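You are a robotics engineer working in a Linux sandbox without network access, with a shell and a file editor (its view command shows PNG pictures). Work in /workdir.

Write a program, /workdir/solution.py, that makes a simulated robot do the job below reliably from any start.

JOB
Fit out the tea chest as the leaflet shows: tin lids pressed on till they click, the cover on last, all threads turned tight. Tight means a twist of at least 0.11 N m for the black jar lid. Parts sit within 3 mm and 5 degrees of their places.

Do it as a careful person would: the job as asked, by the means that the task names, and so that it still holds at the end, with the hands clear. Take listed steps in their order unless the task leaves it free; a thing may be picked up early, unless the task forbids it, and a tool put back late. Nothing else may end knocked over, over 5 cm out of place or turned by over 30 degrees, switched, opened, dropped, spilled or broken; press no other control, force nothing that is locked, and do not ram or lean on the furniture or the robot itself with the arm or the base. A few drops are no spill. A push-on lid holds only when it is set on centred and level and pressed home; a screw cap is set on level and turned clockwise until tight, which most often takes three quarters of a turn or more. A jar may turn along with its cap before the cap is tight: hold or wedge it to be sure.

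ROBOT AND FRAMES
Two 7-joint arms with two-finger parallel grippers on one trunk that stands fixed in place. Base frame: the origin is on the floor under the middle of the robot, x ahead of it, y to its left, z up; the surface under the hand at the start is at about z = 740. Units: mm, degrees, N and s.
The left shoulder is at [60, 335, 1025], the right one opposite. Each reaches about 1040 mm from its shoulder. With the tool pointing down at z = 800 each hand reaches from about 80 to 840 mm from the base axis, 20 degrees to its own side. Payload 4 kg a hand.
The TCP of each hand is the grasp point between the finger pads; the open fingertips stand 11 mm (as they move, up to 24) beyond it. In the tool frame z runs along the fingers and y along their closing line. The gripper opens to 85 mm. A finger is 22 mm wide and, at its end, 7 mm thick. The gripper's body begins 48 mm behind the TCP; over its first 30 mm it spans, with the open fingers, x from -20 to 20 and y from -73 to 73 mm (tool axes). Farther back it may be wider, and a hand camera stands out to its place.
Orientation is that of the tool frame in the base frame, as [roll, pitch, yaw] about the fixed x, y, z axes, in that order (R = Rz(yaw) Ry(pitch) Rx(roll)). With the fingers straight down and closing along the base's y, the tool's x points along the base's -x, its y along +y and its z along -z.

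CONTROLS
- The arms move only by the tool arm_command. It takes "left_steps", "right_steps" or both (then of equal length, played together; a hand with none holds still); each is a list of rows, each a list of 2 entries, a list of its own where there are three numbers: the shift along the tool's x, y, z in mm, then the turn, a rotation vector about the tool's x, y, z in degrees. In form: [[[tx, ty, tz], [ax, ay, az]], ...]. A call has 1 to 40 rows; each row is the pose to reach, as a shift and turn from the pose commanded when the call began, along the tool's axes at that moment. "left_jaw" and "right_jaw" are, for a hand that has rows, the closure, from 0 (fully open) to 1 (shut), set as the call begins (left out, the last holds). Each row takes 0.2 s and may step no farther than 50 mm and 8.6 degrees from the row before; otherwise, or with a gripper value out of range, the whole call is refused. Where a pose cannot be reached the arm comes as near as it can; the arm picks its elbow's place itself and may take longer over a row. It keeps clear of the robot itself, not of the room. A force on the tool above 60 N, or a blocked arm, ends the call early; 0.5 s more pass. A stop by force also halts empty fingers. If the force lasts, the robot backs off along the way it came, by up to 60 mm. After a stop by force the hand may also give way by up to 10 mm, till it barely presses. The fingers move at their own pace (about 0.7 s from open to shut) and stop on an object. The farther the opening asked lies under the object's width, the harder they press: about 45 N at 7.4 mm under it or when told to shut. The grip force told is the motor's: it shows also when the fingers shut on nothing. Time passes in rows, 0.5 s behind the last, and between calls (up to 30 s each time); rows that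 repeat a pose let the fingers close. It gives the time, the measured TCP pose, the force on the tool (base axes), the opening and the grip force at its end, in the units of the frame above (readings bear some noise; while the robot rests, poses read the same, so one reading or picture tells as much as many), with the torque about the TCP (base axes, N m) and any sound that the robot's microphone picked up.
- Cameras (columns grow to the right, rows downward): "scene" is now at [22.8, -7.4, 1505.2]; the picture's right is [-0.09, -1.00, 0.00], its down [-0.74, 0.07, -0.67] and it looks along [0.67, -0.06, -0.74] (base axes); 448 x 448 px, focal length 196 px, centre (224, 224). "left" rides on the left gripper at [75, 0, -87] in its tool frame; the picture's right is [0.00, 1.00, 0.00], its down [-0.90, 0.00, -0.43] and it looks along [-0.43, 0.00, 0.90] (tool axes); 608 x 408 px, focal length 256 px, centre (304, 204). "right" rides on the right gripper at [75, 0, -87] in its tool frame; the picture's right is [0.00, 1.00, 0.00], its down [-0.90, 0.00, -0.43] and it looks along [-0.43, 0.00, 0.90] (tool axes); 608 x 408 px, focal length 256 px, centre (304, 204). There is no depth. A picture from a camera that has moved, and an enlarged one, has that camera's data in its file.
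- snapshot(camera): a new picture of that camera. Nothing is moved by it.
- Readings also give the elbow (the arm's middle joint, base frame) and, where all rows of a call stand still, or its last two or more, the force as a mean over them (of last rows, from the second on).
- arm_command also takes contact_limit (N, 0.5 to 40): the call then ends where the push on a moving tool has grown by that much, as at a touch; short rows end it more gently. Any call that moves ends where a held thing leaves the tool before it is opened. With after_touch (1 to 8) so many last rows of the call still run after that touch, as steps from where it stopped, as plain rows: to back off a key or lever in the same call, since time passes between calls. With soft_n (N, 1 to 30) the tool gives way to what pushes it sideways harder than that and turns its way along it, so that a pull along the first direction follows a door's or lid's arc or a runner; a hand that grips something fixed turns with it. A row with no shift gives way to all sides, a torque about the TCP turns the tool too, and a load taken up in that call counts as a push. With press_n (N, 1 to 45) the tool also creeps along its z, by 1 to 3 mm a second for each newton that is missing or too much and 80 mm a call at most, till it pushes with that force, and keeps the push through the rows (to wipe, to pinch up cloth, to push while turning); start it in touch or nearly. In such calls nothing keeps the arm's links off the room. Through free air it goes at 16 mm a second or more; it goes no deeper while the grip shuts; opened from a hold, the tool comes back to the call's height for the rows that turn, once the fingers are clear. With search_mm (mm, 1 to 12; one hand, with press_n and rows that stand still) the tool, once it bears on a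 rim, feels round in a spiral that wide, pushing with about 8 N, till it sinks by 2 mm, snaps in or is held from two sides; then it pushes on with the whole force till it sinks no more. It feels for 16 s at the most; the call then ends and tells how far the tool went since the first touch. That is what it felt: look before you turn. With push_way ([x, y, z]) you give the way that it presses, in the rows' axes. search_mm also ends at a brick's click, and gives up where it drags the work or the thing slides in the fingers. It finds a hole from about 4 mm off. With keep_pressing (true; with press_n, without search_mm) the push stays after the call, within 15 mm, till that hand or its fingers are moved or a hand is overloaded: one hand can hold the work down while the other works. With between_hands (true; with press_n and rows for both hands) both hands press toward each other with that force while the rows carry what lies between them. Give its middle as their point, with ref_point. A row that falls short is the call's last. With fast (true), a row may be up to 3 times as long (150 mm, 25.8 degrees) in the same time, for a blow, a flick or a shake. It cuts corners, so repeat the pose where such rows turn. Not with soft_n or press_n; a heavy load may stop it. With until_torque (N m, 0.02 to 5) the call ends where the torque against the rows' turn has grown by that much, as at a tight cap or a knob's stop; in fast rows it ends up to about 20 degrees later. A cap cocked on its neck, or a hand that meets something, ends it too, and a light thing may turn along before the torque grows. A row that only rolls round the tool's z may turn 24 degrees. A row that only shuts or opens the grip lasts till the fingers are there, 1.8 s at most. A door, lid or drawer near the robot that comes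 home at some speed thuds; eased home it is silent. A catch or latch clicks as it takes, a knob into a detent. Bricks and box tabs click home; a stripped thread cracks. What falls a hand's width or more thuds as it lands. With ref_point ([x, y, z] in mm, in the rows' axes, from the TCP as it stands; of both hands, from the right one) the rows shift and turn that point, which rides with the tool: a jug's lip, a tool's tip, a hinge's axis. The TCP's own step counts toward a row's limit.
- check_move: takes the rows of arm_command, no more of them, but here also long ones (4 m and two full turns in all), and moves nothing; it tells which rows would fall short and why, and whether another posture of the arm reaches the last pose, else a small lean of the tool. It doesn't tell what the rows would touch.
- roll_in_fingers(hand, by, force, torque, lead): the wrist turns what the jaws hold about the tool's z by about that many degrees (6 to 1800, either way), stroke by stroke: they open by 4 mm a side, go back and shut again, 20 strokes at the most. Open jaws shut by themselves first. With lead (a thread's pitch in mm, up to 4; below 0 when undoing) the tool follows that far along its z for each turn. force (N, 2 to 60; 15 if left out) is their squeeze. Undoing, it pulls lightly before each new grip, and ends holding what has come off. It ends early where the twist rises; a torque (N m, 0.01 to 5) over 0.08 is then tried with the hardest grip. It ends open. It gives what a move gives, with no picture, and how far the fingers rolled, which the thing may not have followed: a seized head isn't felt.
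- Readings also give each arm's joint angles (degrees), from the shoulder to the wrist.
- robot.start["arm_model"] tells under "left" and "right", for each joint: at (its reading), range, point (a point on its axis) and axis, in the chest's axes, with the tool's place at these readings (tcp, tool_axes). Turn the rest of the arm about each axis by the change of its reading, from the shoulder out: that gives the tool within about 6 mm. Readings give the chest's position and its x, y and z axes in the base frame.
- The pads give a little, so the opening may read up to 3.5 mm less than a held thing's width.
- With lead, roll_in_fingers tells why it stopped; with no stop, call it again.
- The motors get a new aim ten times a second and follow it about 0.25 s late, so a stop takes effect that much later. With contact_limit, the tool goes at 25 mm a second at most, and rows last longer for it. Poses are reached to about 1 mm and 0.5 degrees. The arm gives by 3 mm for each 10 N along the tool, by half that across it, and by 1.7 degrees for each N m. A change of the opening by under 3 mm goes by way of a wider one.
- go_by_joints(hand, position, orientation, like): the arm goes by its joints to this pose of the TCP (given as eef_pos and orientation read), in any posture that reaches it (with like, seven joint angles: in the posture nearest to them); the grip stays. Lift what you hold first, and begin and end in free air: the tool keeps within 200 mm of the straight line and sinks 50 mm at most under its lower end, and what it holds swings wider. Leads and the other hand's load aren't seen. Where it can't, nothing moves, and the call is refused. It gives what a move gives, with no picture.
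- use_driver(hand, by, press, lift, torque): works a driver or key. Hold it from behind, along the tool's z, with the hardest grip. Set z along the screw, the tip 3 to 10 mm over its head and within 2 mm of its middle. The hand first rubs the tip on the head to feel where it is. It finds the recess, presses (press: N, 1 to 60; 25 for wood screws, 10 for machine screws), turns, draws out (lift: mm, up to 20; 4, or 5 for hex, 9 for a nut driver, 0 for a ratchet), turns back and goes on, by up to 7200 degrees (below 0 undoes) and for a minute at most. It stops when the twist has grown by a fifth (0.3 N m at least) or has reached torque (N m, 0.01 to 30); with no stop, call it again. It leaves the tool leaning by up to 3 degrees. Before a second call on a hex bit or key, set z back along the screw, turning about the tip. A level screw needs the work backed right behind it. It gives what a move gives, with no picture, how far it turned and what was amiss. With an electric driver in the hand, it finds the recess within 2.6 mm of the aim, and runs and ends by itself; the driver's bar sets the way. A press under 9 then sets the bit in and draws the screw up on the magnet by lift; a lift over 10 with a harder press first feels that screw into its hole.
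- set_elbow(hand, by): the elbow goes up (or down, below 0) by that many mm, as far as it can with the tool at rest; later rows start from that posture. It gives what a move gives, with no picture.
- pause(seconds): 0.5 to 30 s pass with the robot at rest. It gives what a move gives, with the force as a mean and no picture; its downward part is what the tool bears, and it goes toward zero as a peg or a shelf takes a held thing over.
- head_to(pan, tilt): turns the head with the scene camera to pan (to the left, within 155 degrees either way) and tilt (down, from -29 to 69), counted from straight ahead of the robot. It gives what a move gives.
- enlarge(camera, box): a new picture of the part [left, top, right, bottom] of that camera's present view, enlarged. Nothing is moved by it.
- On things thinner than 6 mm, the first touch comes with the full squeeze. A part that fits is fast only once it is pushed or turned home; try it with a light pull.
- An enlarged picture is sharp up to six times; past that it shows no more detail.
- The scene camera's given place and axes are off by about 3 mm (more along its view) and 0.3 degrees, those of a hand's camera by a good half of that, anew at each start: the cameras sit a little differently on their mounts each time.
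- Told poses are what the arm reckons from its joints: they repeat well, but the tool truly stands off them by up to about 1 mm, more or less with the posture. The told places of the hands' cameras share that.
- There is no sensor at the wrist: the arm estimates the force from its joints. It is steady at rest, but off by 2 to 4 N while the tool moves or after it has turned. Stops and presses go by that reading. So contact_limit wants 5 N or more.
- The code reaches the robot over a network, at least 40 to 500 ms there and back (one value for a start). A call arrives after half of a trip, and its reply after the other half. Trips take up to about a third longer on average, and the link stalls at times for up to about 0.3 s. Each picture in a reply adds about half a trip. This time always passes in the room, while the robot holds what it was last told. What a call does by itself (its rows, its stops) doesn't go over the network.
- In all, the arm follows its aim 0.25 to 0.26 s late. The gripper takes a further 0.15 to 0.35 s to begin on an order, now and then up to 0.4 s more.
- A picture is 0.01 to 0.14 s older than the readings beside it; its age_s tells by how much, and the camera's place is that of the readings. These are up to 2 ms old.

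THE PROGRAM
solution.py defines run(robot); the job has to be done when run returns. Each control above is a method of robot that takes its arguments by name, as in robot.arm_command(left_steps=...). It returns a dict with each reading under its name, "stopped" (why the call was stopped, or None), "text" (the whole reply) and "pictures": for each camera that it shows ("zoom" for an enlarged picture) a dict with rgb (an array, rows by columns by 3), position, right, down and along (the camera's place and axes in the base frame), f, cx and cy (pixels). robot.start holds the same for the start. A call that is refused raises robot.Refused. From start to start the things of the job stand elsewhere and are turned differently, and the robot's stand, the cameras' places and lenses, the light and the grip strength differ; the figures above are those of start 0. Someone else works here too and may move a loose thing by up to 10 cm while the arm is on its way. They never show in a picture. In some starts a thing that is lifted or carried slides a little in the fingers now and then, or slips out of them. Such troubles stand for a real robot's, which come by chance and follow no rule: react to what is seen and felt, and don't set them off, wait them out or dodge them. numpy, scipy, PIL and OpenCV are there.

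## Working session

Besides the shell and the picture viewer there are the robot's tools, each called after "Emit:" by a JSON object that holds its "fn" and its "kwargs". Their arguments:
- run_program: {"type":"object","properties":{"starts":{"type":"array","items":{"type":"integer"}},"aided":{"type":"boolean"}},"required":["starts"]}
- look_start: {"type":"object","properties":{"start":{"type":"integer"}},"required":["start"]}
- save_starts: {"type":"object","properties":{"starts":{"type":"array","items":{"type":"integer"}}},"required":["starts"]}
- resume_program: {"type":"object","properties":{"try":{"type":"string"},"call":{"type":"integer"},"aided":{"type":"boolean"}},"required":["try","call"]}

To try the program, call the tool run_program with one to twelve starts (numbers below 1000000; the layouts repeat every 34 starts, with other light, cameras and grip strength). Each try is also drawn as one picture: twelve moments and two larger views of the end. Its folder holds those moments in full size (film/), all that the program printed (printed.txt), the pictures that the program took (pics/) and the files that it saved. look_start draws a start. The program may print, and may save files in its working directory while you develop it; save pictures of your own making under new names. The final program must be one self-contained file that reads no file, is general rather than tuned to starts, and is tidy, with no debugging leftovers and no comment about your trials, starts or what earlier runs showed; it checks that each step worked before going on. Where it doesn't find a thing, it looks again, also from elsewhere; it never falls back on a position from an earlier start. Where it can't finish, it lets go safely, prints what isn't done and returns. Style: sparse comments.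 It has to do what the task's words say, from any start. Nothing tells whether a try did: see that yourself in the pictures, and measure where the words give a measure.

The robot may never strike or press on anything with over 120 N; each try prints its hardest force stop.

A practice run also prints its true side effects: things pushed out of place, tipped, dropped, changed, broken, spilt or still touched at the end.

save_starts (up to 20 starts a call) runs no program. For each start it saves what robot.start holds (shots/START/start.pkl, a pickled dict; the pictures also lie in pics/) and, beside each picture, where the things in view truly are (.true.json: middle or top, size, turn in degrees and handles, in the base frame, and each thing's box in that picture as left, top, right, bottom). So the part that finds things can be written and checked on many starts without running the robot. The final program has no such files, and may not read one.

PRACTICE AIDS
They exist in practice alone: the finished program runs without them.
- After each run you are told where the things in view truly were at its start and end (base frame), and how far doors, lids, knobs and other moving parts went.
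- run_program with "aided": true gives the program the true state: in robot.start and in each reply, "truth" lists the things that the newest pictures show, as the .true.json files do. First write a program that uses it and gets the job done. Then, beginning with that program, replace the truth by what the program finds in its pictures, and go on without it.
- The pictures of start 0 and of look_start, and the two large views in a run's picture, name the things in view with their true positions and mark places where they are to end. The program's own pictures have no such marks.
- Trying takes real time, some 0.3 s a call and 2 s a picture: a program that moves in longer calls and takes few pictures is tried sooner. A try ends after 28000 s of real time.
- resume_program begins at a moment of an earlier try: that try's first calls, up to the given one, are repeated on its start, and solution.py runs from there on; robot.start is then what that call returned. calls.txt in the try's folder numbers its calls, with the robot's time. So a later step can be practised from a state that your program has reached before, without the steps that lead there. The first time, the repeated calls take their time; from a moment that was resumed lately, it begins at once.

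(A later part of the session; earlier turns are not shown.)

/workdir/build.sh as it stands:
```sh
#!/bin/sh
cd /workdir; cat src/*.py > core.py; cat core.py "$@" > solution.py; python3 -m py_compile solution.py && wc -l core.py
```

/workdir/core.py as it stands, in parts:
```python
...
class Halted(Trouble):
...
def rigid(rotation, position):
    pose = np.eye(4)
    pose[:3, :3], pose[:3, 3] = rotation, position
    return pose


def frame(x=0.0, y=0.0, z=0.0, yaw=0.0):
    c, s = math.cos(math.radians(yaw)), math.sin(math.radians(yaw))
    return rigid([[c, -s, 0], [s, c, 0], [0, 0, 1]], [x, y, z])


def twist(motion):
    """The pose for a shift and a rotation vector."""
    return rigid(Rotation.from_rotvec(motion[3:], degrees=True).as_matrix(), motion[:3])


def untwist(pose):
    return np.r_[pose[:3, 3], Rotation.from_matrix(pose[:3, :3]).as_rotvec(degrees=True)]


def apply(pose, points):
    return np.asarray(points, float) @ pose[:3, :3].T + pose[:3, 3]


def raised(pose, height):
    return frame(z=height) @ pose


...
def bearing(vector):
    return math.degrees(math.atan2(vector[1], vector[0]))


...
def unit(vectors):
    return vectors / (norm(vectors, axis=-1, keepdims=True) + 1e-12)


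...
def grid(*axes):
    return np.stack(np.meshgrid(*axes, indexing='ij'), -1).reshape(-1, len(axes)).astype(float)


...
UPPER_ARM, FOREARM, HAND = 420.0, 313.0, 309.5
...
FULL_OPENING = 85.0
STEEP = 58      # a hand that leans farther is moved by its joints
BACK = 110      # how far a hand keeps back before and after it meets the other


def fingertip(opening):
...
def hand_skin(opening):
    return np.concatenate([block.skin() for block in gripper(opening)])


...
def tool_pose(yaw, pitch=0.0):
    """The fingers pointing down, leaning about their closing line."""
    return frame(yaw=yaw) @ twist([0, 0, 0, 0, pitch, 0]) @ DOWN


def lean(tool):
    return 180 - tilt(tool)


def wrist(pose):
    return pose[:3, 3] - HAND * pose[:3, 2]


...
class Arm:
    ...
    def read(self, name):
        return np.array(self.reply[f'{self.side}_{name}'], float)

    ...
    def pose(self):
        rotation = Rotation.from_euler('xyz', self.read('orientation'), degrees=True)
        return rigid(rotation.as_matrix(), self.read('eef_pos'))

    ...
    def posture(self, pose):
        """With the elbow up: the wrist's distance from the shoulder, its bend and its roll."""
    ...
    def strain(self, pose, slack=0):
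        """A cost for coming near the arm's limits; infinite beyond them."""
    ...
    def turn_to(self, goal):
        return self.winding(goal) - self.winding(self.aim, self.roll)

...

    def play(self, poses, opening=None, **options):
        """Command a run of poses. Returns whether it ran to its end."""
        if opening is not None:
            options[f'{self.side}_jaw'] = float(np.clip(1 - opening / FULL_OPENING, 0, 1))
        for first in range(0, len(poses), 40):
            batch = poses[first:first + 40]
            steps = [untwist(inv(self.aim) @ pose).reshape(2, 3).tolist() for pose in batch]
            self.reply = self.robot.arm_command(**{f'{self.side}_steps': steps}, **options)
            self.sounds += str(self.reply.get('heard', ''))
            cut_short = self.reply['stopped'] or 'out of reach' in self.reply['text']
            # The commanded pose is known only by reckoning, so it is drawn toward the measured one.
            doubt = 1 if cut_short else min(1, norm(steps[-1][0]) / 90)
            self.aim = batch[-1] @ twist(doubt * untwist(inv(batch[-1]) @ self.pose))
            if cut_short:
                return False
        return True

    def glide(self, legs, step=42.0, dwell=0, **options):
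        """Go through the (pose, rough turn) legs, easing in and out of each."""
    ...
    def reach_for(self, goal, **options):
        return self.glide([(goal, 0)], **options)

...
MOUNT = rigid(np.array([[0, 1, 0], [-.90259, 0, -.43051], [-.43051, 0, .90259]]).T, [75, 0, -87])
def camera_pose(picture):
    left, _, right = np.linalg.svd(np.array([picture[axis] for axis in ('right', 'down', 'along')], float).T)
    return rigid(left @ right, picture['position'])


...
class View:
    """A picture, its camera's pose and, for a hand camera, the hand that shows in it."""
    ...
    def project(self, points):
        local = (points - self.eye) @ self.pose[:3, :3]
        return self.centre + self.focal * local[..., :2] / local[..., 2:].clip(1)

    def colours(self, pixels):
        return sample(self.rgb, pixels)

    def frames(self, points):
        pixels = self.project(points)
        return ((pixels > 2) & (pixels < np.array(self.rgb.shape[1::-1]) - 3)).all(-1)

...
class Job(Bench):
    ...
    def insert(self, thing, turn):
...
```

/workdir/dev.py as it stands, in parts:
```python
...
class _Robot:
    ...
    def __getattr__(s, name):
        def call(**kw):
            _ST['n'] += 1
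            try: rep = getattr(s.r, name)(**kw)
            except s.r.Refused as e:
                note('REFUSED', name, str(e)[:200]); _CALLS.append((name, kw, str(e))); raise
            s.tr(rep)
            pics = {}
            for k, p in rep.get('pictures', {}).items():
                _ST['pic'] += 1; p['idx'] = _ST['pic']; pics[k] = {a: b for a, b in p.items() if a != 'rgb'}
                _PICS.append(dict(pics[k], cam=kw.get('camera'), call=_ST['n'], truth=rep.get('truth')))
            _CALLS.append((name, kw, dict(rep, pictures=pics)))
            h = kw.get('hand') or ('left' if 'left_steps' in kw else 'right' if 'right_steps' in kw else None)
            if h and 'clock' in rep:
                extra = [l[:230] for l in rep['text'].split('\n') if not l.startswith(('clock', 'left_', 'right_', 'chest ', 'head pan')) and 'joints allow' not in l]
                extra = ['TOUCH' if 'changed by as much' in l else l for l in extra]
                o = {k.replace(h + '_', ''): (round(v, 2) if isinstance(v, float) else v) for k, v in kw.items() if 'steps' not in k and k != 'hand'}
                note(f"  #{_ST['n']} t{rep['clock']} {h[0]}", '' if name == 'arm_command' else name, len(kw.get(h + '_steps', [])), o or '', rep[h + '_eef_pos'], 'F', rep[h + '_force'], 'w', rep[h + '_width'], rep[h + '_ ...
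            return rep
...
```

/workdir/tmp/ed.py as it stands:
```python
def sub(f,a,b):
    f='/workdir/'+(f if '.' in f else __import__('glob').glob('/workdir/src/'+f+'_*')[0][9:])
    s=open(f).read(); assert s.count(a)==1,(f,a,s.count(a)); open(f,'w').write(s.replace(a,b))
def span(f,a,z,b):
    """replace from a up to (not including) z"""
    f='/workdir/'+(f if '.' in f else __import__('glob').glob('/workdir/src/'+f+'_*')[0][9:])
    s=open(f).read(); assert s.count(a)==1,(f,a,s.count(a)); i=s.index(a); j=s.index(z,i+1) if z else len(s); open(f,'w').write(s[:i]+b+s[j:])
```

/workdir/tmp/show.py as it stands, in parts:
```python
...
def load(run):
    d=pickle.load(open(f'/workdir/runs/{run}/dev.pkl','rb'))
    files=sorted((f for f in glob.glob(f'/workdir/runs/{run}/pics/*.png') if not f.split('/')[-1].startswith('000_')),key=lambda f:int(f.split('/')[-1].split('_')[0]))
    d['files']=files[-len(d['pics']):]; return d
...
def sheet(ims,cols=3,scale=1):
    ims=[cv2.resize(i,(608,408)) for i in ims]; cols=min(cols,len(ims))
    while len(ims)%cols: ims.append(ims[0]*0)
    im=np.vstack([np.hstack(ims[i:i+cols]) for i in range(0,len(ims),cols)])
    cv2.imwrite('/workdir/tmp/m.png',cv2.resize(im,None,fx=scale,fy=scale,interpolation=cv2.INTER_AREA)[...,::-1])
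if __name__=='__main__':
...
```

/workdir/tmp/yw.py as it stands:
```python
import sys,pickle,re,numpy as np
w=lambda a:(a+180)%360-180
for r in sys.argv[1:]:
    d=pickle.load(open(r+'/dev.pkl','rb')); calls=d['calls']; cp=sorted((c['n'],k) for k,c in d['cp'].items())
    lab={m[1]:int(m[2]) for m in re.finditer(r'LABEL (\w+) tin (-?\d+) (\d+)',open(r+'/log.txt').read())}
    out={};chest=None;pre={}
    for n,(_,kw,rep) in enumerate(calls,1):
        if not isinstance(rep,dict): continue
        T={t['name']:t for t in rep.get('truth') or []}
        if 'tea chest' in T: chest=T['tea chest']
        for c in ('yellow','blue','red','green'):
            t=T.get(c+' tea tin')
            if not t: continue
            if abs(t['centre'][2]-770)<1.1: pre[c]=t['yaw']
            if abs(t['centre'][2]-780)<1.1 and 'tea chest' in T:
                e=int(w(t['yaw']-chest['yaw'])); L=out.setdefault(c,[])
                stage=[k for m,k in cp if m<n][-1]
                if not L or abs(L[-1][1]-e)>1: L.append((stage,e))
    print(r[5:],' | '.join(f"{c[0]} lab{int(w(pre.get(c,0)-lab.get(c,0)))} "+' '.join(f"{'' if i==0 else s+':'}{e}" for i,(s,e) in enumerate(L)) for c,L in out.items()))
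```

```bash
cd /workdir && python3 tmp/yw.py runs/038* runs/035*; cat runs/037_start22/pics/015_zoom.json; python3 - <<'E'
import json,glob,sys
sys.path.insert(0,'/workdir')
from core import *
calls=[l.split() for l in open('runs/037_start22/calls.txt')]
pc=[c for c in calls if c[3] in('snapshot','enlarge')]
fs=sorted((f for f in glob.glob('runs/037_start22/pics/*.json') if '000_' not in f and 'true' not in f),key=lambda f:int(f.split('/')[-1].split('_')[0]))
print(len(pc),len(fs))
for c,f in zip(pc,fs):
    if 500<float(c[1])<735:
        j=json.load(open(f)); 
        k=[x for x in j]
        try: p=camera_pose(j)@inv(MOUNT)
        except Exception as e: print(j); break
        if p[2,3]<1300: print(c[0],c[1],f[-13:-5],p[:3,3].round(),round(lean(p)),wrist(p).round())
E
```

```text
038_start20 y lab1 -179 | b lab2 -179 | r lab1 -180 red lid:179 | g lab2 -179
038_start22 y lab0 1 | b lab-1 -1 | r lab-1 -1 | g lab1 2
038_start26 y lab1 0 | b lab1 1 | r lab2 4 | g lab0 -1
035_start82 y lab0 -1 | b lab0 1 | r lab1 1 | g lab1 1
035_start83 y lab1 1 | b lab-2 -1 | r lab1 1 | g lab2 2
035_start84 y lab1 0 | b lab1 1 | r lab1 1 | g lab1 1
035_start85 
035_start86 y lab-1 0 | b lab2 2 | r lab1 -1 red tin 1:2 | g lab1 1
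035_start87 y lab-1 0 | b lab1 2 | r lab0 0 | g lab0 1
{"position": [435.4, -102.7, 992.5], "right": [-0.9655, 0.2603, -0.0007], "down": [0.2351, 0.8731, 0.4272], "along": [0.1118, 0.4123, -0.9041], "f": 533.0, "cx": 281.1, "cy": 122.8, "age_s": 0.019}212 212
271 505.6 311_zoom [ 420. -421.  874.] 0 [ 419. -421. 1183.]
273 509.1 313_zoom [ 396. -378.  866.] 0 [ 396. -378. 1175.]
276 513.6 316_zoom [ 396. -378.  801.] 0 [ 397. -376. 1111.]
278 515.4 319_zoom [ 396. -378.  801.] 0 [ 397. -376. 1111.]
280 518.3 321_zoom [ 396. -378.  889.] 0 [ 396. -377. 1199.]
282 525.1 323_zoom [464.  31. 889.] 0 [ 464.   29. 1198.]
283 525.6 24_right [464.  31. 889.] 0 [ 464.   29. 1198.]
285 528.3 26_right [463.  31. 859.] 0 [ 463.   31. 1169.]
291 540.0 332_zoom [463.  32. 876.] 0 [ 463.   32. 1186.]
292 541.2 333_zoom [463.  32. 876.] 0 [ 463.   32. 1186.]
294 545.1 336_zoom [ 551. -226.  874.] 0 [ 550. -226. 1183.]
296 549.3 338_zoom [ 565. -270.  866.] 0 [ 566. -270. 1175.]
299 553.9 341_zoom [ 564. -271.  801.] 0 [ 565. -271. 1111.]
301 556.0 343_zoom [ 564. -271.  802.] 0 [ 565. -271. 1111.]
314 572.9 56_right [ 555. -260.  905.] 0 [ 554. -260. 1214.]
315 574.3 357_zoom [ 555. -260.  905.] 0 [ 554. -260. 1214.]
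317 580.0 59_right [ 566. -341.  904.] 0 [ 566. -339. 1214.]
318 582.6 360_zoom [ 566. -341.  904.] 0 [ 566. -339. 1214.]
320 587.7 62_right [ 489. -338.  904.] 0 [ 489. -338. 1213.]
321 590.5 363_zoom [ 489. -337.  904.] 0 [ 489. -338. 1213.]
323 602.9 366_zoom [ 526. -316.  866.] 45 [ 364. -464. 1084.]
337 624.7 80_right [ 566. -347.  904.] 0 [ 566. -348. 1214.]
338 626.2 381_zoom [ 566. -347.  904.] 0 [ 566. -348. 1214.]
340 631.8 83_right [ 558. -275.  904.] 0 [ 557. -273. 1213.]
341 633.9 384_zoom [ 558. -275.  904.] 0 [ 557. -273. 1213.]
343 639.0 86_right [ 484. -300.  904.] 0 [ 483. -301. 1214.]
344 641.4 387_zoom [ 484. -300.  904.] 0 [ 483. -301. 1214.]
346 654.9 390_zoom [ 510. -341.  866.] 44 [ 404. -527. 1089.]
349 660.4 393_zoom [ 511. -340.  783.] 44 [ 405. -526. 1006.]
351 662.5 395_zoom [ 511. -340.  783.] 44 [ 403. -526. 1006.]
353 665.3 397_zoom [ 511. -340.  870.] 44 [ 402. -526. 1093.]
355 671.8 399_zoom [ 531. -153.  889.] 46 [ 624. -354. 1105.]
362 687.6 06_right [ 536. -185.  904.] 0 [ 537. -184. 1213.]
363 689.2 407_zoom [ 536. -185.  904.] 0 [ 537. -184. 1213.]
365 694.7 10_right [ 559. -111.  903.] 0 [ 560. -110. 1213.]
366 696.9 411_zoom [ 559. -111.  904.] 0 [ 560. -110. 1213.]
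368 702.4 13_right [ 477. -125.  904.] 0 [ 477. -126. 1214.]
369 705.2 414_zoom [ 477. -125.  904.] 0 [ 477. -126. 1214.]
371 715.7 416_zoom [ 482. -114.  874.] 0 [ 483. -114. 1183.]
373 720.1 418_zoom [ 523. -137.  866.] 0 [ 523. -137. 1176.]
376 724.7 421_zoom [ 523. -137.  802.] 0 [ 523. -137. 1111.]
378 726.7 424_zoom [ 523. -137.  802.] 0 [ 523. -137. 1112.]
380 729.8 426_zoom [ 523. -138.  890.] 0 [ 523. -137. 1200.]
382 733.1 428_zoom [520.   5. 890.] 0 [ 521.    5. 1200.]
383 733.7 29_right [520.   5. 890.] 0 [ 521.    5. 1200.]
```

```bash
cd /workdir && cat > solution.py <<'E'
def run(robot):
    s = robot.start
    print(s['stopped'], s['right_eef_pos'], s['right_elbow'], s['right_joint angles'], s['right_force'])
E
sed -n 320,328p runs/037_start22/calls.txt
```

```text
320 587.7 s snapshot
321 590.5 s enlarge
322 602.6 s arm_command
323 602.9 s enlarge
324 604.7 s arm_command
325 609.9 s arm_command
326 611.6 s arm_command
327 612.8 s arm_command
328 617.5 s arm_command
```

Emit:
{"fn": "resume_program", "kwargs": {"try": "037_start22", "call": 325}}

```text
start 22: the program ran to its end; ended at 610 s after 0 calls; force stops 0; side effects: pressed on partition with the arm or base; picture: runs/039_start22/film.png
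truly, at the start (base frame, mm): tea chest middle [476.0, 59.0, 764.0], turned 156.0 degrees; long divider middle [655.0, 268.0, 767.0], turned -90.0 degrees; short divider middle [613.0, 269.0, 767.0], turned -90.0 degrees; short divider middle [571.0, 269.0, 767.0], turned -90.0 degrees; green tea tin middle [565.0, -271.0, 770.0], turned -98.0 degrees; red tea tin middle [396.0, -378.0, 770.0], turned -24.0 degrees; blue tea tin middle [614.0, -108.0, 770.0], turned 48.0 degrees; yellow tea tin middle [856.0, -453.0, 770.0], turned 131.0 degrees; honey jar middle [637.0, -387.0, 770.0], turned 178.0 degrees; drip cup middle [727.0, 423.0, 765.0], turned 10.0 degrees; strainer basket middle [390.0, 302.0, 762.0], turned 103.0 degrees; chest cover middle [829.0, 176.0, 774.0], turned 142.0 degrees; green tin lid middle [426.0, -202.0, 747.0], turned -39.0 degrees; red tin lid middle [515.0, -388.0, 747.0], turned -91.0 degrees; blue tin lid middle [717.0, -210.0, 747.0], turned 60.0 degrees; yellow tin lid middle [665.0, -507.0, 747.0], turned -60.0 degrees
truly, at the end (base frame, mm): tea chest middle [476.0, 59.0, 764.0], turned 155.0 degrees; long divider middle [476.0, 58.0, 769.0], turned -25.0 degrees; short divider middle [448.0, 72.0, 769.0], turned -115.0 degrees; short divider middle [505.0, 45.0, 769.0], turned -115.0 degrees; green tea tin middle [528.0, -315.0, 765.0], turned -40.0 degrees; red tea tin middle [463.0, 31.0, 780.0], turned 154.0 degrees; blue tea tin middle [408.0, 57.0, 780.0], turned 154.0 degrees; yellow tea tin middle [545.0, 61.0, 780.0], turned 156.0 degrees; honey jar middle [490.0, 87.0, 780.0], turned 154.0 degrees; drip cup middle [434.0, 113.0, 775.0], turned 12.0 degrees; strainer basket middle [434.0, 113.0, 790.0], turned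 63.0 degrees; chest cover middle [829.0, 176.0, 774.0], turned 142.0 degrees; green tin lid middle [426.0, -202.0, 747.0], turned -39.0 degrees; red tin lid middle [515.0, -388.0, 747.0], turned -91.0 degrees; blue tin lid middle [717.0, -210.0, 747.0], turned 60.0 degrees; yellow tin lid middle [665.0, -507.0, 747.0], turned -60.0 degrees
stopped in row 12 (right hand): the arm was blocked (upper arm on something outside); the commanded pose is now the measured one [525.8, -314.3, 800.5] [215.7, -687.1, 1182.9] [-65.1, 68.7, -64.0, 126.8, -57.0, -15.4, -33.2] [0.7, -2.0, -3.3]
```

```bash
cd /workdir && cat > tmp/el.py <<'E'
import sys,pickle,glob; sys.path.insert(0,'/workdir')
from core import *
np.set_printoptions(suppress=True)
rows=[]
for r in sorted(glob.glob('/workdir/runs/0[23]*/dev.pkl')):
    try: d=pickle.load(open(r,'rb'))
    except Exception as e: continue
    class R: start=d['start']
    A={s:Arm(R,s) for s in('left','right')}
    for n,(name,kw,rep) in enumerate(d['calls'],1):
        if not isinstance(rep,dict) or 'left_elbow' not in rep: continue
        h=kw.get('hand') or ('left' if 'left_steps' in kw else 'right' if 'right_steps' in kw else None)
        if not h: continue
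        a=A[h]; prev=a.read('elbow'); a.reply=rep; p=a.pose
        rows.append(dict(run=r.split('/')[-2],n=n,name=name,h=h,sign=a.sign,elbow=a.read('elbow'),prev=prev,pose=p,q=a.read('joint angles'),post=a.posture(p),rows=len(kw.get(h+'_steps',[]))))
pickle.dump(rows,open('/workdir/tmp/el.pkl','wb'))
print(len(rows),len({r['run'] for r in rows}))
for h in('left','right'):
    y=np.array([r['elbow'][1]*r['sign'] for r in rows if r['h']==h]); print(h,np.histogram(y,[0,450,500,525,550,575,600,625,650,675,900])[0])
best={}
for r in rows:
    k=(r['run'],r['h'],r['n']//25)
    if r['elbow'][1]*r['sign']>590 and (k not in best or abs(r['elbow'][1])>abs(best[k]['elbow'][1])): best[k]=r
for r in sorted(best.values(),key=lambda r:-abs(r['elbow'][1]))[:32]:
    print(r['run'],r['n'],r['name'][:3],r['h'][0],r['elbow'].round(),'wr',wrist(r['pose']).round(),'lean',round(lean(r['pose'])),np.round(r['post']),r['q'].round())
E
python3 tmp/el.py
```

```text
10423 47
left [5187   44    3    5    1    6    3    4    1    2]
right [4918  125   50   24    3   12    0    0    0    0]
033_start73 141 arm l [ 151.  693. 1218.] wr [364. 661. 989.] lean 48 [ 449.   52. -125.] [-75.  63. -43. 105. -23.  26.  88.]
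030_start52 142 arm l [ 307.  626. 1195.] wr [ 554.  614. 1000.] lean 45 [ 569.   73. -142.] [-49.  67. -38.  78.  -5.  64. 118.]
030_start69 297 arm r [ 316. -593. 1231.] wr [ 577. -670. 1073.] lean 0 [619.  57. 123.] [-45.  61. -26.  65.  26.  60. 108.]
038_start20 314 arm r [ 268. -592. 1280.] wr [ 449. -399. 1110.] lean 0 [404.  32. 114.] [-50.  54. -65. 114.  61.  56.  58.]
```

```bash
cd /workdir && cat > tmp/ik.py <<'E'
import os; os.environ['OMP_NUM_THREADS']='1'
import sys,pickle,glob; sys.path.insert(0,'/workdir')
from core import *
np.set_printoptions(suppress=True,linewidth=200)
rows=pickle.load(open('/workdir/tmp/el.pkl','rb'))
d=pickle.load(open('/workdir/runs/038_start20/dev.pkl','rb'))
print(d['start']['arm_model']['right'])
def swivel(r):
    sh=np.array([60,333*r['sign'],1025.]); l=unit(wrist(r['pose'])-sh); up=unit([0,0,1]-l[2]*l); out=np.cross(up,l)*r['sign']
    e=r['elbow']-sh; return math.degrees(math.atan2(e@out,e@up))
for run,a,b in(('038_start20',296,335),('033_start73',132,150)):
  for r in rows:
    if r['run']==run and a<r['n']<b: print(r['n'],r['h'][0],r['rows'],r['elbow'].round(),round(swivel(r)),'wr',wrist(r['pose']).round(),'lean',round(lean(r['pose'])),np.round(r['post']),r['q'].round())
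s=np.array([swivel(r) for r in rows]); print(np.histogram(s,range(-70,71,10)))
E
python3 tmp/ik.py
```

```text
{'at': [-11.55, 16.38, -45.68, 85.9, 11.73, 82.56, 145.47], 'range': [[-175.0, 175.0], [-126.0, 126.0], [-175.0, 175.0], [2.0, 145.0], [-175.0, 175.0], [-117.0, 117.0], [-175.0, 175.0]], 'point': [[60.0, -330.0, -128.4], [58.9, -335.3, 0.0], [115.8, -353.4, 201.8], [170.5, -360.0, 405.0], [337.5, -237.8, 379.6], [424.0, -178.2, 366.1], [424.2, -177.8, 198.6]], 'axis': [[0.0, 0.0, 1.0], [0.2002, 0.9798, 0.0], [-0.2763, 0.0564, -0.9594], [-0.5327, 0.8219, 0.2018], [-0.8176, -0.5614, 0.1278], [-0.566, 0.8244, 0.0002], [-0.0013, -0.0011, 1.0]], 'slides': [False, False, False, False, False, False, False], 'tcp': [424.3, -177.7, 56.6], 'tool_axes': [[-1.0, 0.001, -0.0013], [0.001, 1.0, 0.0011], [0.0013, 0.0011, -1.0]]}
297 r 5 [ 393. -218. 1257.] 47 wr [ 454.   77. 1169.] lean 0 [587.  60.  42.] [ 20.  57. -57.  74.  48.  73.  11.]
299 r 2 [ 394. -215. 1254.] 47 wr [ 454.   80. 1163.] lean 0 [587.  60.  42.] [ 20.  58. -56.  74.  48.  72.  10.]
300 r 19 [ 405. -210. 1233.] 47 wr [ 455.   80. 1121.] lean 0 [579.  54.  42.] [ 20.  61. -55.  76.  51.  68.   8.]
301 r 1 [ 405. -212. 1234.] 47 wr [ 454.   78. 1121.] lean 0 [577.  54.  42.] [ 20.  61. -55.  77.  51.  68.   8.]
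302 r 1 [ 405. -209. 1234.] 47 wr [ 454.   80. 1121.] lean 0 [579.  55.  42.] [ 20.  61. -55.  76.  51.  68.   8.]
303 r 5 [ 397. -213. 1248.] 47 wr [ 454.   81. 1150.] lean 0 [585.  58.  42.] [ 20.  59. -56.  75.  49.  71.  10.]
304 r 6 [ 387. -216. 1264.] 47 wr [ 454.   81. 1186.] lean 0 [594.  63.  42.] [ 21.  56. -57.  72.  46.  75.  12.]
307 r 18 [ 260. -499. 1355.] 30 wr [ 499. -388. 1183.] lean 0 [470.  49.  22.] [-38.  39. -48. 101.  34.  56.  -8.]
309 r 17 [ 235. -584. 1311.] 49 wr [ 449. -399. 1174.] lean 0 [422.  43. 114.] [-54.  48. -72. 110.  52.  63.  65.]
311 r 4 [ 251. -587. 1298.] 48 wr [ 449. -398. 1144.] lean 0 [412.  37. 114.] [-52.  50. -68. 112.  56.  60.  62.]
312 r 9 [ 269. -592. 1280.] 48 wr [ 449. -398. 1110.] lean 0 [404.  32. 114.] [-50.  54. -65. 114.  61.  56.  58.]
314 r 1 [ 268. -592. 1280.] 48 wr [ 449. -399. 1110.] lean 0 [404.  32. 114.] [-50.  54. -65. 114.  61.  56.  58.]
316 r 8 [ 224. -580. 1321.] 49 wr [ 449. -399. 1198.] lean 0 [431.  47. 114.] [-55.  46. -74. 108.  49.  66.  67.]
318 r 21 [ 301. -211. 1349.] 23 wr [ 407.   44. 1199.] lean 0 [541.  58. -64.] [ 28.  40. -33.  86.  23.  61. -83.]
321 r 6 [ 312. -205. 1337.] 23 wr [ 406.   44. 1168.] lean 0 [531.  54. -64.] [ 28.  42. -33.  88.  26.  57. -85.]
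323 r 2 [ 315. -202. 1335.] 23 wr [ 406.   43. 1162.] lean 0 [529.  53. -64.] [ 28.  43. -32.  89.  26.  56. -85.]
324 r 19 [ 326. -186. 1317.] 23 wr [ 406.   45. 1120.] lean 1 [522.  47. -64.] [ 30.  46. -30.  90.  28.  51. -86.]
325 r 1 [ 326. -185. 1317.] 23 wr [ 405.   46. 1120.] lean 1 [522.  47. -65.] [ 30.  46. -30.  90.  28.  51. -86.]
326 r 1 [ 326. -186. 1317.] 23 wr [ 405.   46. 1121.] lean 1 [522.  47. -65.] [ 30.  46. -30.  90.  28.  51. -86.]
327 r 5 [ 315. -196. 1331.] 22 wr [ 405.   46. 1151.] lean 1 [528.  52. -65.] [ 29.  44. -31.  89.  26.  55. -85.]
328 r 6 [ 303. -205. 1345.] 22 wr [ 405.   46. 1185.] lean 1 [537.  57. -65.] [ 29.  41. -32.  87.  24.  60. -83.]
331 r 18 [ 368. -451. 1285.] 28 wr [ 653. -383. 1174.] lean 0 [614.  65. -10.] [-20.  52. -33.  66.  27.  68. -27.]
333 r 4 [ 379. -447. 1274.] 27 wr [ 656. -376. 1145.] lean 0 [610.  62. -11.] [-19.  54. -32.  68.  28.  66. -28.]
334 r 17 [ 401. -452. 1240.] 27 wr [ 656. -376. 1073.] lean 0 [600.  53. -11.] [-19.  60. -30.  71.  31.  58. -30.]
135 l 21 [ 334.  300. 1343.] -32 wr [ 524.  514. 1213.] lean 0 [532.  58. 114.] [  8.  40.  51.  90. -33.  66. -85.]
138 l 26 [ 135.  650. 1287.] 35 wr [ 365.  663. 1073.] lean 48 [ 452.   56. -112.] [-76.  52. -45. 104. -25.  35.  82.]
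140 l 4 [ 140.  667. 1264.] 37 wr [ 364.  661. 1043.] lean 48 [ 448.   54. -117.] [-75.  56. -44. 105. -24.  31.  84.]
141 l 14 [ 151.  693. 1218.] 39 wr [364. 661. 989.] lean 48 [ 449.   52. -125.] [-75.  63. -43. 105. -23.  26.  88.]
143 l 1 [ 151.  693. 1218.] 39 wr [364. 661. 989.] lean 48 [ 449.   52. -125.] [-75.  63. -43. 105. -23.  26.  88.]
145 l 8 [ 132.  649. 1289.] 35 wr [ 363.  661. 1077.] lean 48 [ 450.   56. -112.] [-76.  52. -46. 105. -24.  35.  81.]
147 l 22 [ 380.  359. 1296.] 6 wr [ 628.  338. 1103.] lean 46 [573.  89.  34.] [ -4.  50.  -6.  78. -27.  87. -36.]
149 l 4 [ 386.  360. 1289.] 6 wr [ 625.  339. 1086.] lean 46 [569.  86.  32.] [ -4.  51.  -6.  79. -27.  85. -35.]
(array([   0,    3,   21,   97,  465, 1217, 2057, 2843, 1942, 1161,  319,  203,   46,   31]), array([-70, -60, -50, -40, -30, -20, -10,   0,  10,  20,  30,  40,  50,  60,  70]))
```

```bash
cd /workdir && cat > tmp/t.py <<'E'

def run(robot):
    a = Arm(robot, 'right')
    def pr(t): print(t, a.reply['clock'], a.reply['stopped'], a.read('eef_pos'), a.read('orientation'), a.read('elbow'), a.read('joint angles').round(), np.round(a.posture(a.pose)))
    pr('start')
    a.reply = robot.set_elbow(hand='right', by=150); pr('up'); print(a.reply['text'][:60], a.reply['text'][-200:])
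    a.reply = robot.set_elbow(hand='right', by=150); pr('up')
    a.reach_for(a.aim); pr('hold')
    a.reach_for(raised(a.aim, -60), step=10); pr('down')
    a.reach_for(raised(a.aim, 60), step=10); pr('back')
    a.glide([(a.rest, a.turn_to(a.rest))]); pr('rest')
    a.reply = robot.set_elbow(hand='right', by=150); pr('up')
E
./build.sh tmp/t.py
cat > tmp/ik.py <<'E'
import os; os.environ['OMP_NUM_THREADS']='1'
import sys,pickle,glob; sys.path.insert(0,'/workdir')
from core import *
np.set_printoptions(suppress=True,linewidth=200)
def rot(ax,a):
    x,y,z=ax; K=np.array([[0,-z,y],[z,0,-x],[-y,x,0]]); return np.eye(3)+math.sin(a)*K+(1-math.cos(a))*K@K
def fk(m,q):
    R=np.eye(3);t=np.array([0,0,1025.]);P=[];A=[]
    for p,ax,a0,a in zip(np.array(m['point']),np.array(m['axis']),m['at'],q):
        P.append(R@p+t);A.append(R@ax); r=rot(unit(ax),math.radians(a-a0)); t=t+R@(p-r@p); R=R@r
    return rigid(R@np.array(m['tool_axes']).T,R@m['tcp']+t),np.array(P),np.array(A)
def follow(m,q,poses,w=np.ones(7),pull=0,q0=np.zeros(7)):
    out=[]
    for g in poses:
        for it in range(2):
            T,P,A=fk(m,q); J=np.r_[np.cross(A,T[:3,3]-P).T/1000,A.T]*w
            e=np.r_[(g-T)[:3,3]/1000,Rotation.from_matrix(g[:3,:3]@T[:3,:3].T).as_rotvec()]
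            n=np.radians(q0-q)*pull*(it==0)
            q=q+np.degrees(w*(n+J.T@np.linalg.solve(J@J.T+1e-5*np.eye(6),e-J@n)))
        out.append(P[3])
    return q,np.array(out)
if __name__=='__main__':
  D=[]
  for run in('038_start20','033_start73','030_start52'):
    d=pickle.load(open(f'/workdir/runs/{run}/dev.pkl','rb'))
    class R: start=d['start']
    A={s:Arm(R,s) for s in('left','right')}
    for n,(name,kw,rep) in enumerate(d['calls'],1):
        h=kw.get('hand') or ('left' if 'left_steps' in kw else 'right' if 'right_steps' in kw else None)
        if not h or not isinstance(rep,dict): continue
        a=A[h]; st=kw.get(h+'_steps',[])
        if len(st)>14 and 'contact_limit' not in kw: D.append((d['start']['arm_model'][h],a.read('joint angles'),[a.pose@twist(np.ravel(s)) for s in st],np.array(rep[h+'_elbow'])))
        a.reply=rep
  for pull in(0,.005,.01,.02,.04):
    e=[norm(follow(m,q,p,pull=pull,q0=np.array([0,0,0,73,0,0,0]))[1][-1]-el) for m,q,p,el in D]; print(pull,np.percentile(e,[50,90,100]))
E
python3 tmp/ik.py
```

```text
1931 core.py
0 [ 1.82829909  3.430872   92.82673162]
0.005 [ 2.1550637  11.97222716 93.15037161]
0.01 [ 2.98102831 22.05967629 93.4547994 ]
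0.02 [ 4.95516014 38.12279394 94.00469582]
0.04 [  8.13498597  61.02202865 109.60319576]
```

Emit:
{"fn": "resume_program", "kwargs": {"try": "037_start22", "call": 322}}

```text
start 22: the program ran to its end; ended at 618 s after 7 calls; force stops 0; side effects: none; picture: runs/040_start22/film.png
truly, at the start (base frame, mm): tea chest middle [476.0, 59.0, 764.0], turned 156.0 degrees; long divider middle [655.0, 268.0, 767.0], turned -90.0 degrees; short divider middle [613.0, 269.0, 767.0], turned -90.0 degrees; short divider middle [571.0, 269.0, 767.0], turned -90.0 degrees; green tea tin middle [565.0, -271.0, 770.0], turned -98.0 degrees; red tea tin middle [396.0, -378.0, 770.0], turned -24.0 degrees; blue tea tin middle [614.0, -108.0, 770.0], turned 48.0 degrees; yellow tea tin middle [856.0, -453.0, 770.0], turned 131.0 degrees; honey jar middle [637.0, -387.0, 770.0], turned 178.0 degrees; drip cup middle [727.0, 423.0, 765.0], turned 10.0 degrees; strainer basket middle [390.0, 302.0, 762.0], turned 103.0 degrees; chest cover middle [829.0, 176.0, 774.0], turned 142.0 degrees; green tin lid middle [426.0, -202.0, 747.0], turned -39.0 degrees; red tin lid middle [515.0, -388.0, 747.0], turned -91.0 degrees; blue tin lid middle [717.0, -210.0, 747.0], turned 60.0 degrees; yellow tin lid middle [665.0, -507.0, 747.0], turned -60.0 degrees
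truly, at the end (base frame, mm): tea chest middle [476.0, 59.0, 764.0], turned 155.0 degrees; long divider middle [476.0, 58.0, 769.0], turned -25.0 degrees; short divider middle [448.0, 72.0, 769.0], turned -115.0 degrees; short divider middle [505.0, 45.0, 769.0], turned -115.0 degrees; green tea tin middle [528.0, -315.0, 765.0], turned -40.0 degrees; red tea tin middle [463.0, 31.0, 780.0], turned 154.0 degrees; blue tea tin middle [408.0, 57.0, 780.0], turned 154.0 degrees; yellow tea tin middle [545.0, 61.0, 780.0], turned 156.0 degrees; honey jar middle [490.0, 87.0, 780.0], turned 154.0 degrees; drip cup middle [434.0, 113.0, 775.0], turned 12.0 degrees; strainer basket middle [434.0, 113.0, 790.0], turned 63.0 degrees; chest cover middle [829.0, 176.0, 774.0], turned 142.0 degrees; green tin lid middle [426.0, -202.0, 747.0], turned -39.0 degrees; red tin lid middle [515.0, -388.0, 747.0], turned -91.0 degrees; blue tin lid middle [717.0, -210.0, 747.0], turned 60.0 degrees; yellow tin lid middle [665.0, -507.0, 747.0], turned -60.0 degrees
start 602.6 None [ 526.3 -316.1  865.2] [-170.2   44.4 -123.7] [ 197.  -612.9 1303.9] [-63.  49. -57. 126. -70.   1. -34.] [336.  40. -18.]
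up 605.2 None [ 526.3 -315.7  865. ] [-170.2   44.4 -123.7] [ 238.  -493.  1369.1] [-41.  35. -23. 127. -91.  28. -17.] [336.  40. -18.]
clock: 605.2
left_eef_pos: [481.0, 530.5, 1079.6]
left_orien 1369.1]
right hand out of reach, approached as far as the arm can: row 1
chest position: [0.0, 0.3, 1024.8]
chest axes: [[1.0, 0.0, 0.0], [0.0, 1.0, 0.0], [0.0, 0.0, 1.0]]
head pan, tilt: [-1.5, 45.6]
up 606.6 None [ 526.4 -315.9  864.9] [-170.3   44.4 -123.7] [ 251.  -461.1 1376.1] [-33.  34. -12. 127. -92.  34. -18.] [337.  40. -18.]
hold 607.6 None [ 526.3 -315.9  864.9] [-170.3   44.4 -123.7] [ 251.  -461.1 1376.1] [-33.  34. -12. 127. -92.  34. -18.] [337.  40. -18.]
down 610.2 None [ 525.7 -315.6  804.4] [-170.3   44.4 -123.8] [ 305.1 -482.8 1330.9] [ -31.   44.  -10.  129. -106.   36.    1.] [331.  42.  -1.]
back 612.7 None [ 525.7 -316.   865.3] [-170.2   44.4 -123.7] [ 250.9 -459.  1376.8] [-33.  33. -12. 128. -92.  34. -18.] [336.  40. -18.]
rest 616.5 None [ 480.9 -530.9 1079.1] [-179.8    0.3  -42.5] [ 203.  -389.1 1416. ] [-20.  21.   8.  74.  -3.  85. -14.] [591.  85. -17.]
up 617.5 None [ 480.9 -530.7 1079.3] [-179.7    0.2  -42.6] [ 202.1 -388.8 1415.9] [-20.  21.   8.  74.  -3.  85. -14.] [591.  85. -17.]
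```

```bash
cd /workdir/tmp && cat > ik2.py <<'E'
from ik import *
from multiprocessing import Pool
d=pickle.load(open('/workdir/runs/038_start22/dev.pkl','rb'))
class R: start=d['start']
a=Arm(R,'right'); m=d['start']['arm_model']['right']
def like(goal):
    stretch, bend, roll = a.posture(goal)
    way, swing = bearing(wrist(goal) - a.shoulder), a.swing(goal)
    elbow = math.degrees(math.acos((stretch ** 2 - UPPER_ARM ** 2 - FOREARM ** 2) / (2 * UPPER_ARM * FOREARM)))
    hand = goal[:3, 2] @ Rotation.from_euler('yz', [swing + elbow, way], degrees=True).as_matrix()
    return np.array([-a.sign * way, swing, 0, elbow, a.sign * bearing(hand), bend, -a.sign * roll])
def one(seed):
    rng=np.random.default_rng(seed); steep=seed%2
    while 1:
        xy=rng.uniform([370,-570],[850,100])
        p1=frame(*(xy+rng.normal(0,60,2) if rng.random()<.5 else rng.uniform([370,-570],[850,150])),890)@tool_pose(rng.uniform(0,360))
        p2=frame(*xy,865)@tool_pose(rng.uniform(0,360),rng.choice([-1,1])*(rng.uniform(30,55) if steep else rng.choice([0,0,0,10,20])))
        if max(a.strain(p1),a.strain(p2),a.strain(raised(p2,-85)))<15 and apply(p2,hand_skin(85.))[:,1].min()>-735: break
    if rng.random()<.4: p1,p2=p2,p1
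    q=like(p1); a.aim=p1; a.reply=dict(a.reply,**{'right_joint angles':q}); got=[]
    a.play=lambda poses,**k: got.extend(poses)
    a.glide([(p2,a.turn_to(p2))])
    q[2]-=25*(seed//2%2)
    q,_=follow(m,q,[p1]*4)
    q,E=follow(m,q,got+[raised(p2,-20*k) for k in range(5)])
    return -E[:-5,1].min(),-E[:,1].min(),-fk(m,like(raised(p2,-80)))[1][3][1],*wrist(p2),a.posture(p2)[1]
if __name__=='__main__':
    o=np.array(Pool(4).map(one,range(3000)))
    for k in range(4): print(k,np.percentile(o[k::4,:3],[50,90,99,100],axis=0).T.round().tolist())
    print(o[np.argsort(-o[:,0])[:10]].round())
E
python3 ik2.py; python3 - <<'E'
import pickle,glob,numpy as np
o={}
for r in sorted(glob.glob('/workdir/runs/03*/dev.pkl')):
    d=pickle.load(open(r,'rb'))
    c=[c for c in d['cp'].values() if c['fixtures']]
    if c: o[int(r.split('start')[1].split('/')[0])%34]=int(c[0]['fixtures'][1][1][0]['y']+500)
print(o)
E
```

```text
0 [[336.0, 459.0, 558.0, 644.0], [336.0, 470.0, 578.0, 660.0], [279.0, 434.0, 492.0, 518.0]]
1 [[357.0, 504.0, 618.0, 730.0], [360.0, 510.0, 650.0, 740.0], [283.0, 457.0, 551.0, 593.0]]
2 [[363.0, 492.0, 584.0, 635.0], [366.0, 497.0, 599.0, 658.0], [288.0, 430.0, 471.0, 529.0]]
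3 [[384.0, 531.0, 678.0, 743.0], [384.0, 544.0, 690.0, 743.0], [284.0, 445.0, 544.0, 638.0]]
[[ 743.  743.  539.  422. -598. 1047.   73.]
 [ 731.  735.  506.  434. -561. 1073.   71.]
 [ 730.  740.  452.  381. -541. 1200.   46.]
 [ 703.  709.  479.  498. -547. 1097.   72.]
 [ 700.  703.  543.  559. -654. 1044.   64.]
 [ 697.  728.  501.  318. -480. 1047.   52.]
 [ 694.  697.  486.  526. -549. 1048.   55.]
 [ 692.  703.  482.  489. -563. 1130.   68.]
 [ 686.  686.  454.  553. -548. 1200.   61.]
 [ 682.  693.  483.  400. -532. 1109.   48.]]
{3: -693, 17: -681, 18: -693, 19: -735, 0: -728, 1: -848, 4: -681, 5: -735, 6: -777, 7: -735, 8: -681, 9: -735, 10: -687, 11: -735, 12: -735, 13: -681, 14: -639, 15: -687, 16: -699, 20: -735, 22: -735, 26: -735}
```

```bash
cd /workdir/tmp && python3 - <<'E'
from ed import *
sub('c','''    def play(self, poses, opening=None, **options):
''','''    def rows_clear(self, poses):
        """How many poses come before the elbow swings out sideways; the joints turn no more than they must."""
        model, joints = self.robot.start['arm_model'][self.side], self.read('joint angles')
        limit = max(ELBOW_ROOM, self.sign * self.read('elbow')[1] + 20)
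        for row, pose in enumerate([*poses, poses[-1]]):
            link, points, axes = frame(z=self.shoulder[2]), [], []
            for point, axis, turn in zip(np.array(model['point']), np.array(model['axis']), joints - model['at']):
                points.append(apply(link, point))
                axes.append(link[:3, :3] @ axis)
                link = link @ twist([*point, *axis * turn]) @ frame(*-point)
            if self.sign * points[3][1] > limit:
                return row - 1
            tool = link @ rigid(np.transpose(model['tool_axes']), model['tcp'])
            rates = np.hstack(np.array([np.radians(np.cross(axes, tool[:3, 3] - points)), axes]) @ tool[:3, :3])
            joints += untwist(inv(tool) @ pose) @ np.linalg.pinv(rates, 0.002)
        return len(poses)

    def raise_elbow(self):
        self.reply = self.robot.set_elbow(hand=self.side, by=150)
        self.aim = self.pose
        if self.reply['stopped']:
            raise Halted(self)

    def play(self, poses, opening=None, **options):
''')
sub('c','''        for first in range(0, len(poses), 40):
            batch = poses[first:first + 40]
''','''        while poses:
            batch = poses[:40]
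            if self.rows_clear(batch) < len(batch):
                self.raise_elbow()
                batch = batch[:max(3, self.rows_clear(batch))]
            poses = poses[len(batch):]
''')
sub('c','''STEEP = 58      # a hand that leans farther is moved by its joints
BACK = 110      # how far a hand keeps back before and after it meets the other
''','''STEEP = 58          # a hand that leans farther is moved by its joints
BACK = 110          # how far a hand keeps back before and after it meets the other
ELBOW_ROOM = 560    # how far to its side an elbow may go
''')
E
cd ..; ./build.sh dev.py; cd tmp; cat > ik3.py <<'E'
from ik import *
import time
for run in('038_start20','033_start73','030_start52','030_start69','038_start22','035_start83'):
    d=pickle.load(open(f'/workdir/runs/{run}/dev.pkl','rb'))
    class R: start=d['start']
    A={s:Arm(R,s) for s in('left','right')}; t=time.time(); o=[]
    for n,(name,kw,rep) in enumerate(d['calls'],1):
        h=kw.get('hand') or ('left' if 'left_steps' in kw else 'right' if 'right_steps' in kw else None)
        if not h or not isinstance(rep,dict): continue
        a=A[h]; st=kw.get(h+'_steps',[])
        if st:
            k=a.rows_clear([a.pose@twist(np.ravel(s)) for s in st])
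            if k<len(st) or abs(rep[h+'_elbow'][1])>max(565,abs(a.read('elbow')[1])+22): o.append((n,k,len(st),int(a.read('elbow')[1]),int(rep[h+'_elbow'][1])))
        a.reply=rep
    print(run,round(time.time()-t,1),o)
E
python3 ik3.py; cat > pw.py <<'E'
from show import *
from PIL import Image
ims=[]
for run in sys.argv[1:]:
    d=pickle.load(open(f'/workdir/runs/{run}/dev.pkl','rb'))
    class R: start=d['start']
    a=Arm(R,'right'); a.reply=[c[2] for c in d['calls'] if isinstance(c[2],dict) and 'right_eef_pos' in c[2]][-1]
    im=np.array(Image.open(f'/workdir/runs/{run}/film.png').convert('RGB').crop((662,600,1258,1000)).resize((608,408)))
    v=View(dict(d['start']['pictures']['right'],rgb=im),a.pose@MOUNT)
    fence=[c for c in d['cp'].values() if c['fixtures']][0]['fixtures'][1][1][0]['y']+500
    row=[]
    for z in(740,0):
        P=grid(np.arange(900,100,-2),np.arange(-560,-900,-2),[z]).reshape(400,170,3)
        o=np.uint8((v.colours(v.project(P))*v.frames(P)[...,None]*1.6).clip(0,255))
        for y in(-600,-700,-800): o[::4,(-560-y)//2]=255
        o[::2,int(-560-fence)//2]=(255,0,0); cv2.putText(o,f'{run[-2:]} z{z}',(2,14),0,.5,(255,255,0)); row.append(o)
    ims.append(np.hstack(row))
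cv2.imwrite('/workdir/tmp/m.png',np.vstack([np.hstack(ims[i:i+4]) for i in range(0,len(ims),4)])[...,::-1])
E
python3 pw.py 038_start20 038_start22 038_start26 030_start69 033_start74 034_start76 034_start77 035_start82
```

```text
1959 core.py
038_start20 1.5 [(309, 11, 17, -499, -584)]
033_start73 1.2 [(138, 18, 26, 299, 649), (141, 10, 14, 667, 692)]
030_start52 1.0 [(139, 10, 17, 459, 606)]
030_start69 0.7 [(294, 17, 22, -238, -579)]
038_start22 0.9 []
035_start83 1.1 []
```

View /workdir/tmp/m.png

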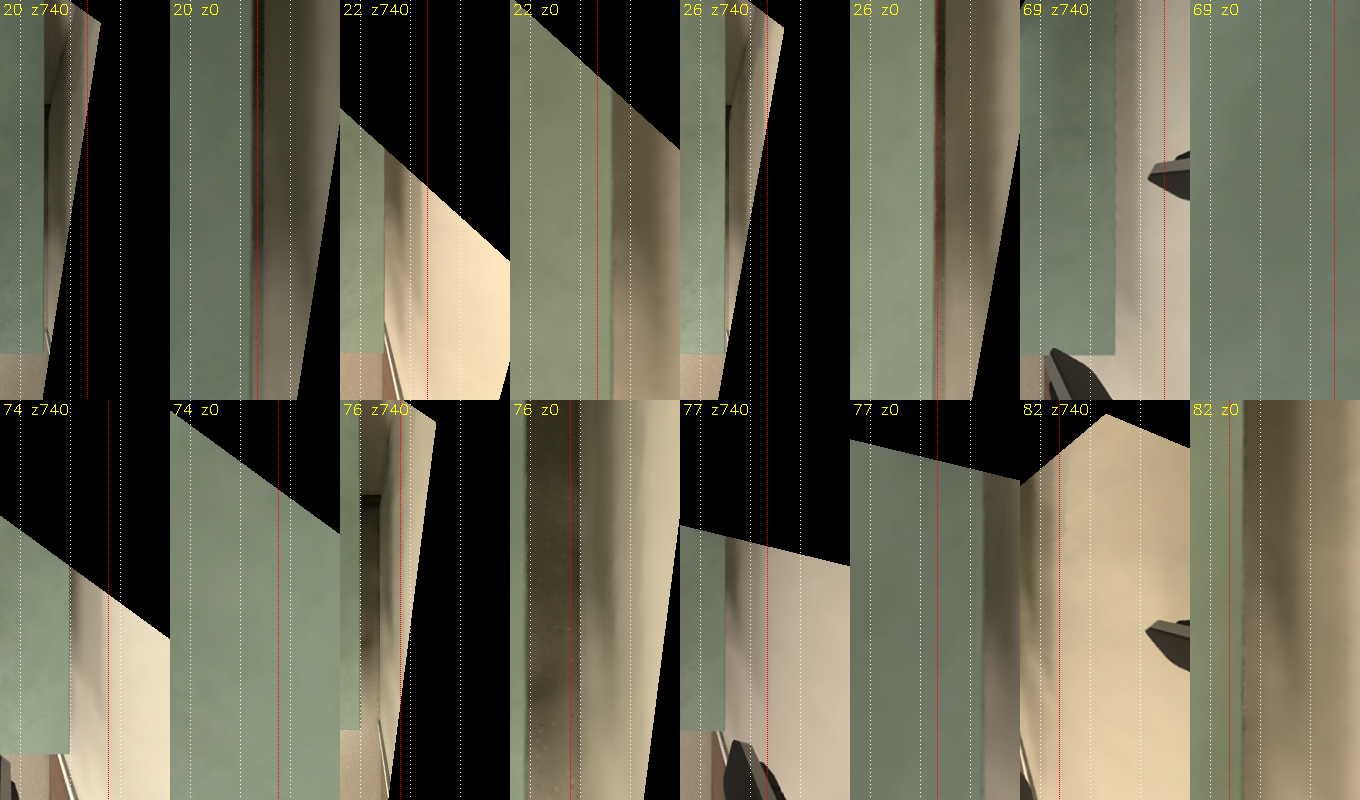

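```bash
cd /workdir/tmp && cat > ik4.py <<'E'
from ik import *
out=[]
for r in sorted(glob.glob('/workdir/runs/0[23]*/dev.pkl')):
    d=pickle.load(open(r,'rb'))
    if 'arm_model' not in d['start']: continue
    last=None
    for n,(name,kw,rep) in enumerate(d['calls'],1):
        if not isinstance(rep,dict) or 'left_elbow' not in rep: continue
        if name=='go_by_joints' and last:
            h=kw['hand']; s=1 if h=='left' else -1; m=d['start']['arm_model'][h]
            F=[fk(m,q) for q in np.linspace(last[h+'_joint angles'],rep[h+'_joint angles'],20)]
            H=[(s*apply(T,hand_skin(85.))[:,1]).max() for T,P,A in F]; E=[s*P[3][1] for T,P,A in F]
            out.append((round(max(H)),r.split('/')[-2],n,h,'hand',round(H[0]),round(H[-1]),'elbow',round(max(E)),np.round(last[h+'_eef_pos']),np.round(kw['position'])))
        last=rep
print(len(out),max(o[8] for o in out))
for o in sorted(out,key=lambda o:-o[0])[:14]: print(*o)
E
python3 ik4.py
```

```text
102 559
650 020_start41 612 right hand 637 638 elbow 398 [ 480. -530. 1080.] [ 480. -530. 1080.]
644 031_start69 91 left hand 637 637 elbow 402 [ 479.  529. 1082.] [ 479.  529. 1082.]
644 038_start20 437 left hand 640 640 elbow 398 [ 478.  530. 1079.] [ 478.  530. 1079.]
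643 030_start69 91 left hand 636 637 elbow 401 [ 480.  530. 1081.] [ 480.  530. 1081.]
643 034_start80 90 left hand 639 639 elbow 398 [ 481.  530. 1079.] [ 481.  530. 1079.]
642 035_start83 451 left hand 636 637 elbow 399 [ 482.  530. 1081.] [ 482.  530. 1081.]
641 033_start74 144 right hand 634 634 elbow 400 [ 480. -530. 1079.] [ 480. -530. 1079.]
641 035_start86 86 left hand 77 641 elbow 398 [ 500.    1. 1079.] [ 480.  530. 1080.]
640 033_start72 134 left hand 636 636 elbow 398 [ 482.  529. 1081.] [ 482.  529. 1081.]
640 035_start85 154 left hand 640 75 elbow 347 [ 481.  530. 1081.] [ 499.    0. 1080.]
640 035_start85 160 right hand 463 640 elbow 416 [ 452. -133.  944.] [ 480. -530. 1080.]
640 035_start87 147 left hand 463 640 elbow 416 [452. 133. 945.] [ 480.  530. 1080.]
638 036_start85 76 left hand 451 638 elbow 412 [497. 121. 939.] [ 480.  530. 1080.]
637 021_start41 30 left hand 637 440 elbow 404 [ 478.  529. 1082.] [500. 110. 970.]
```

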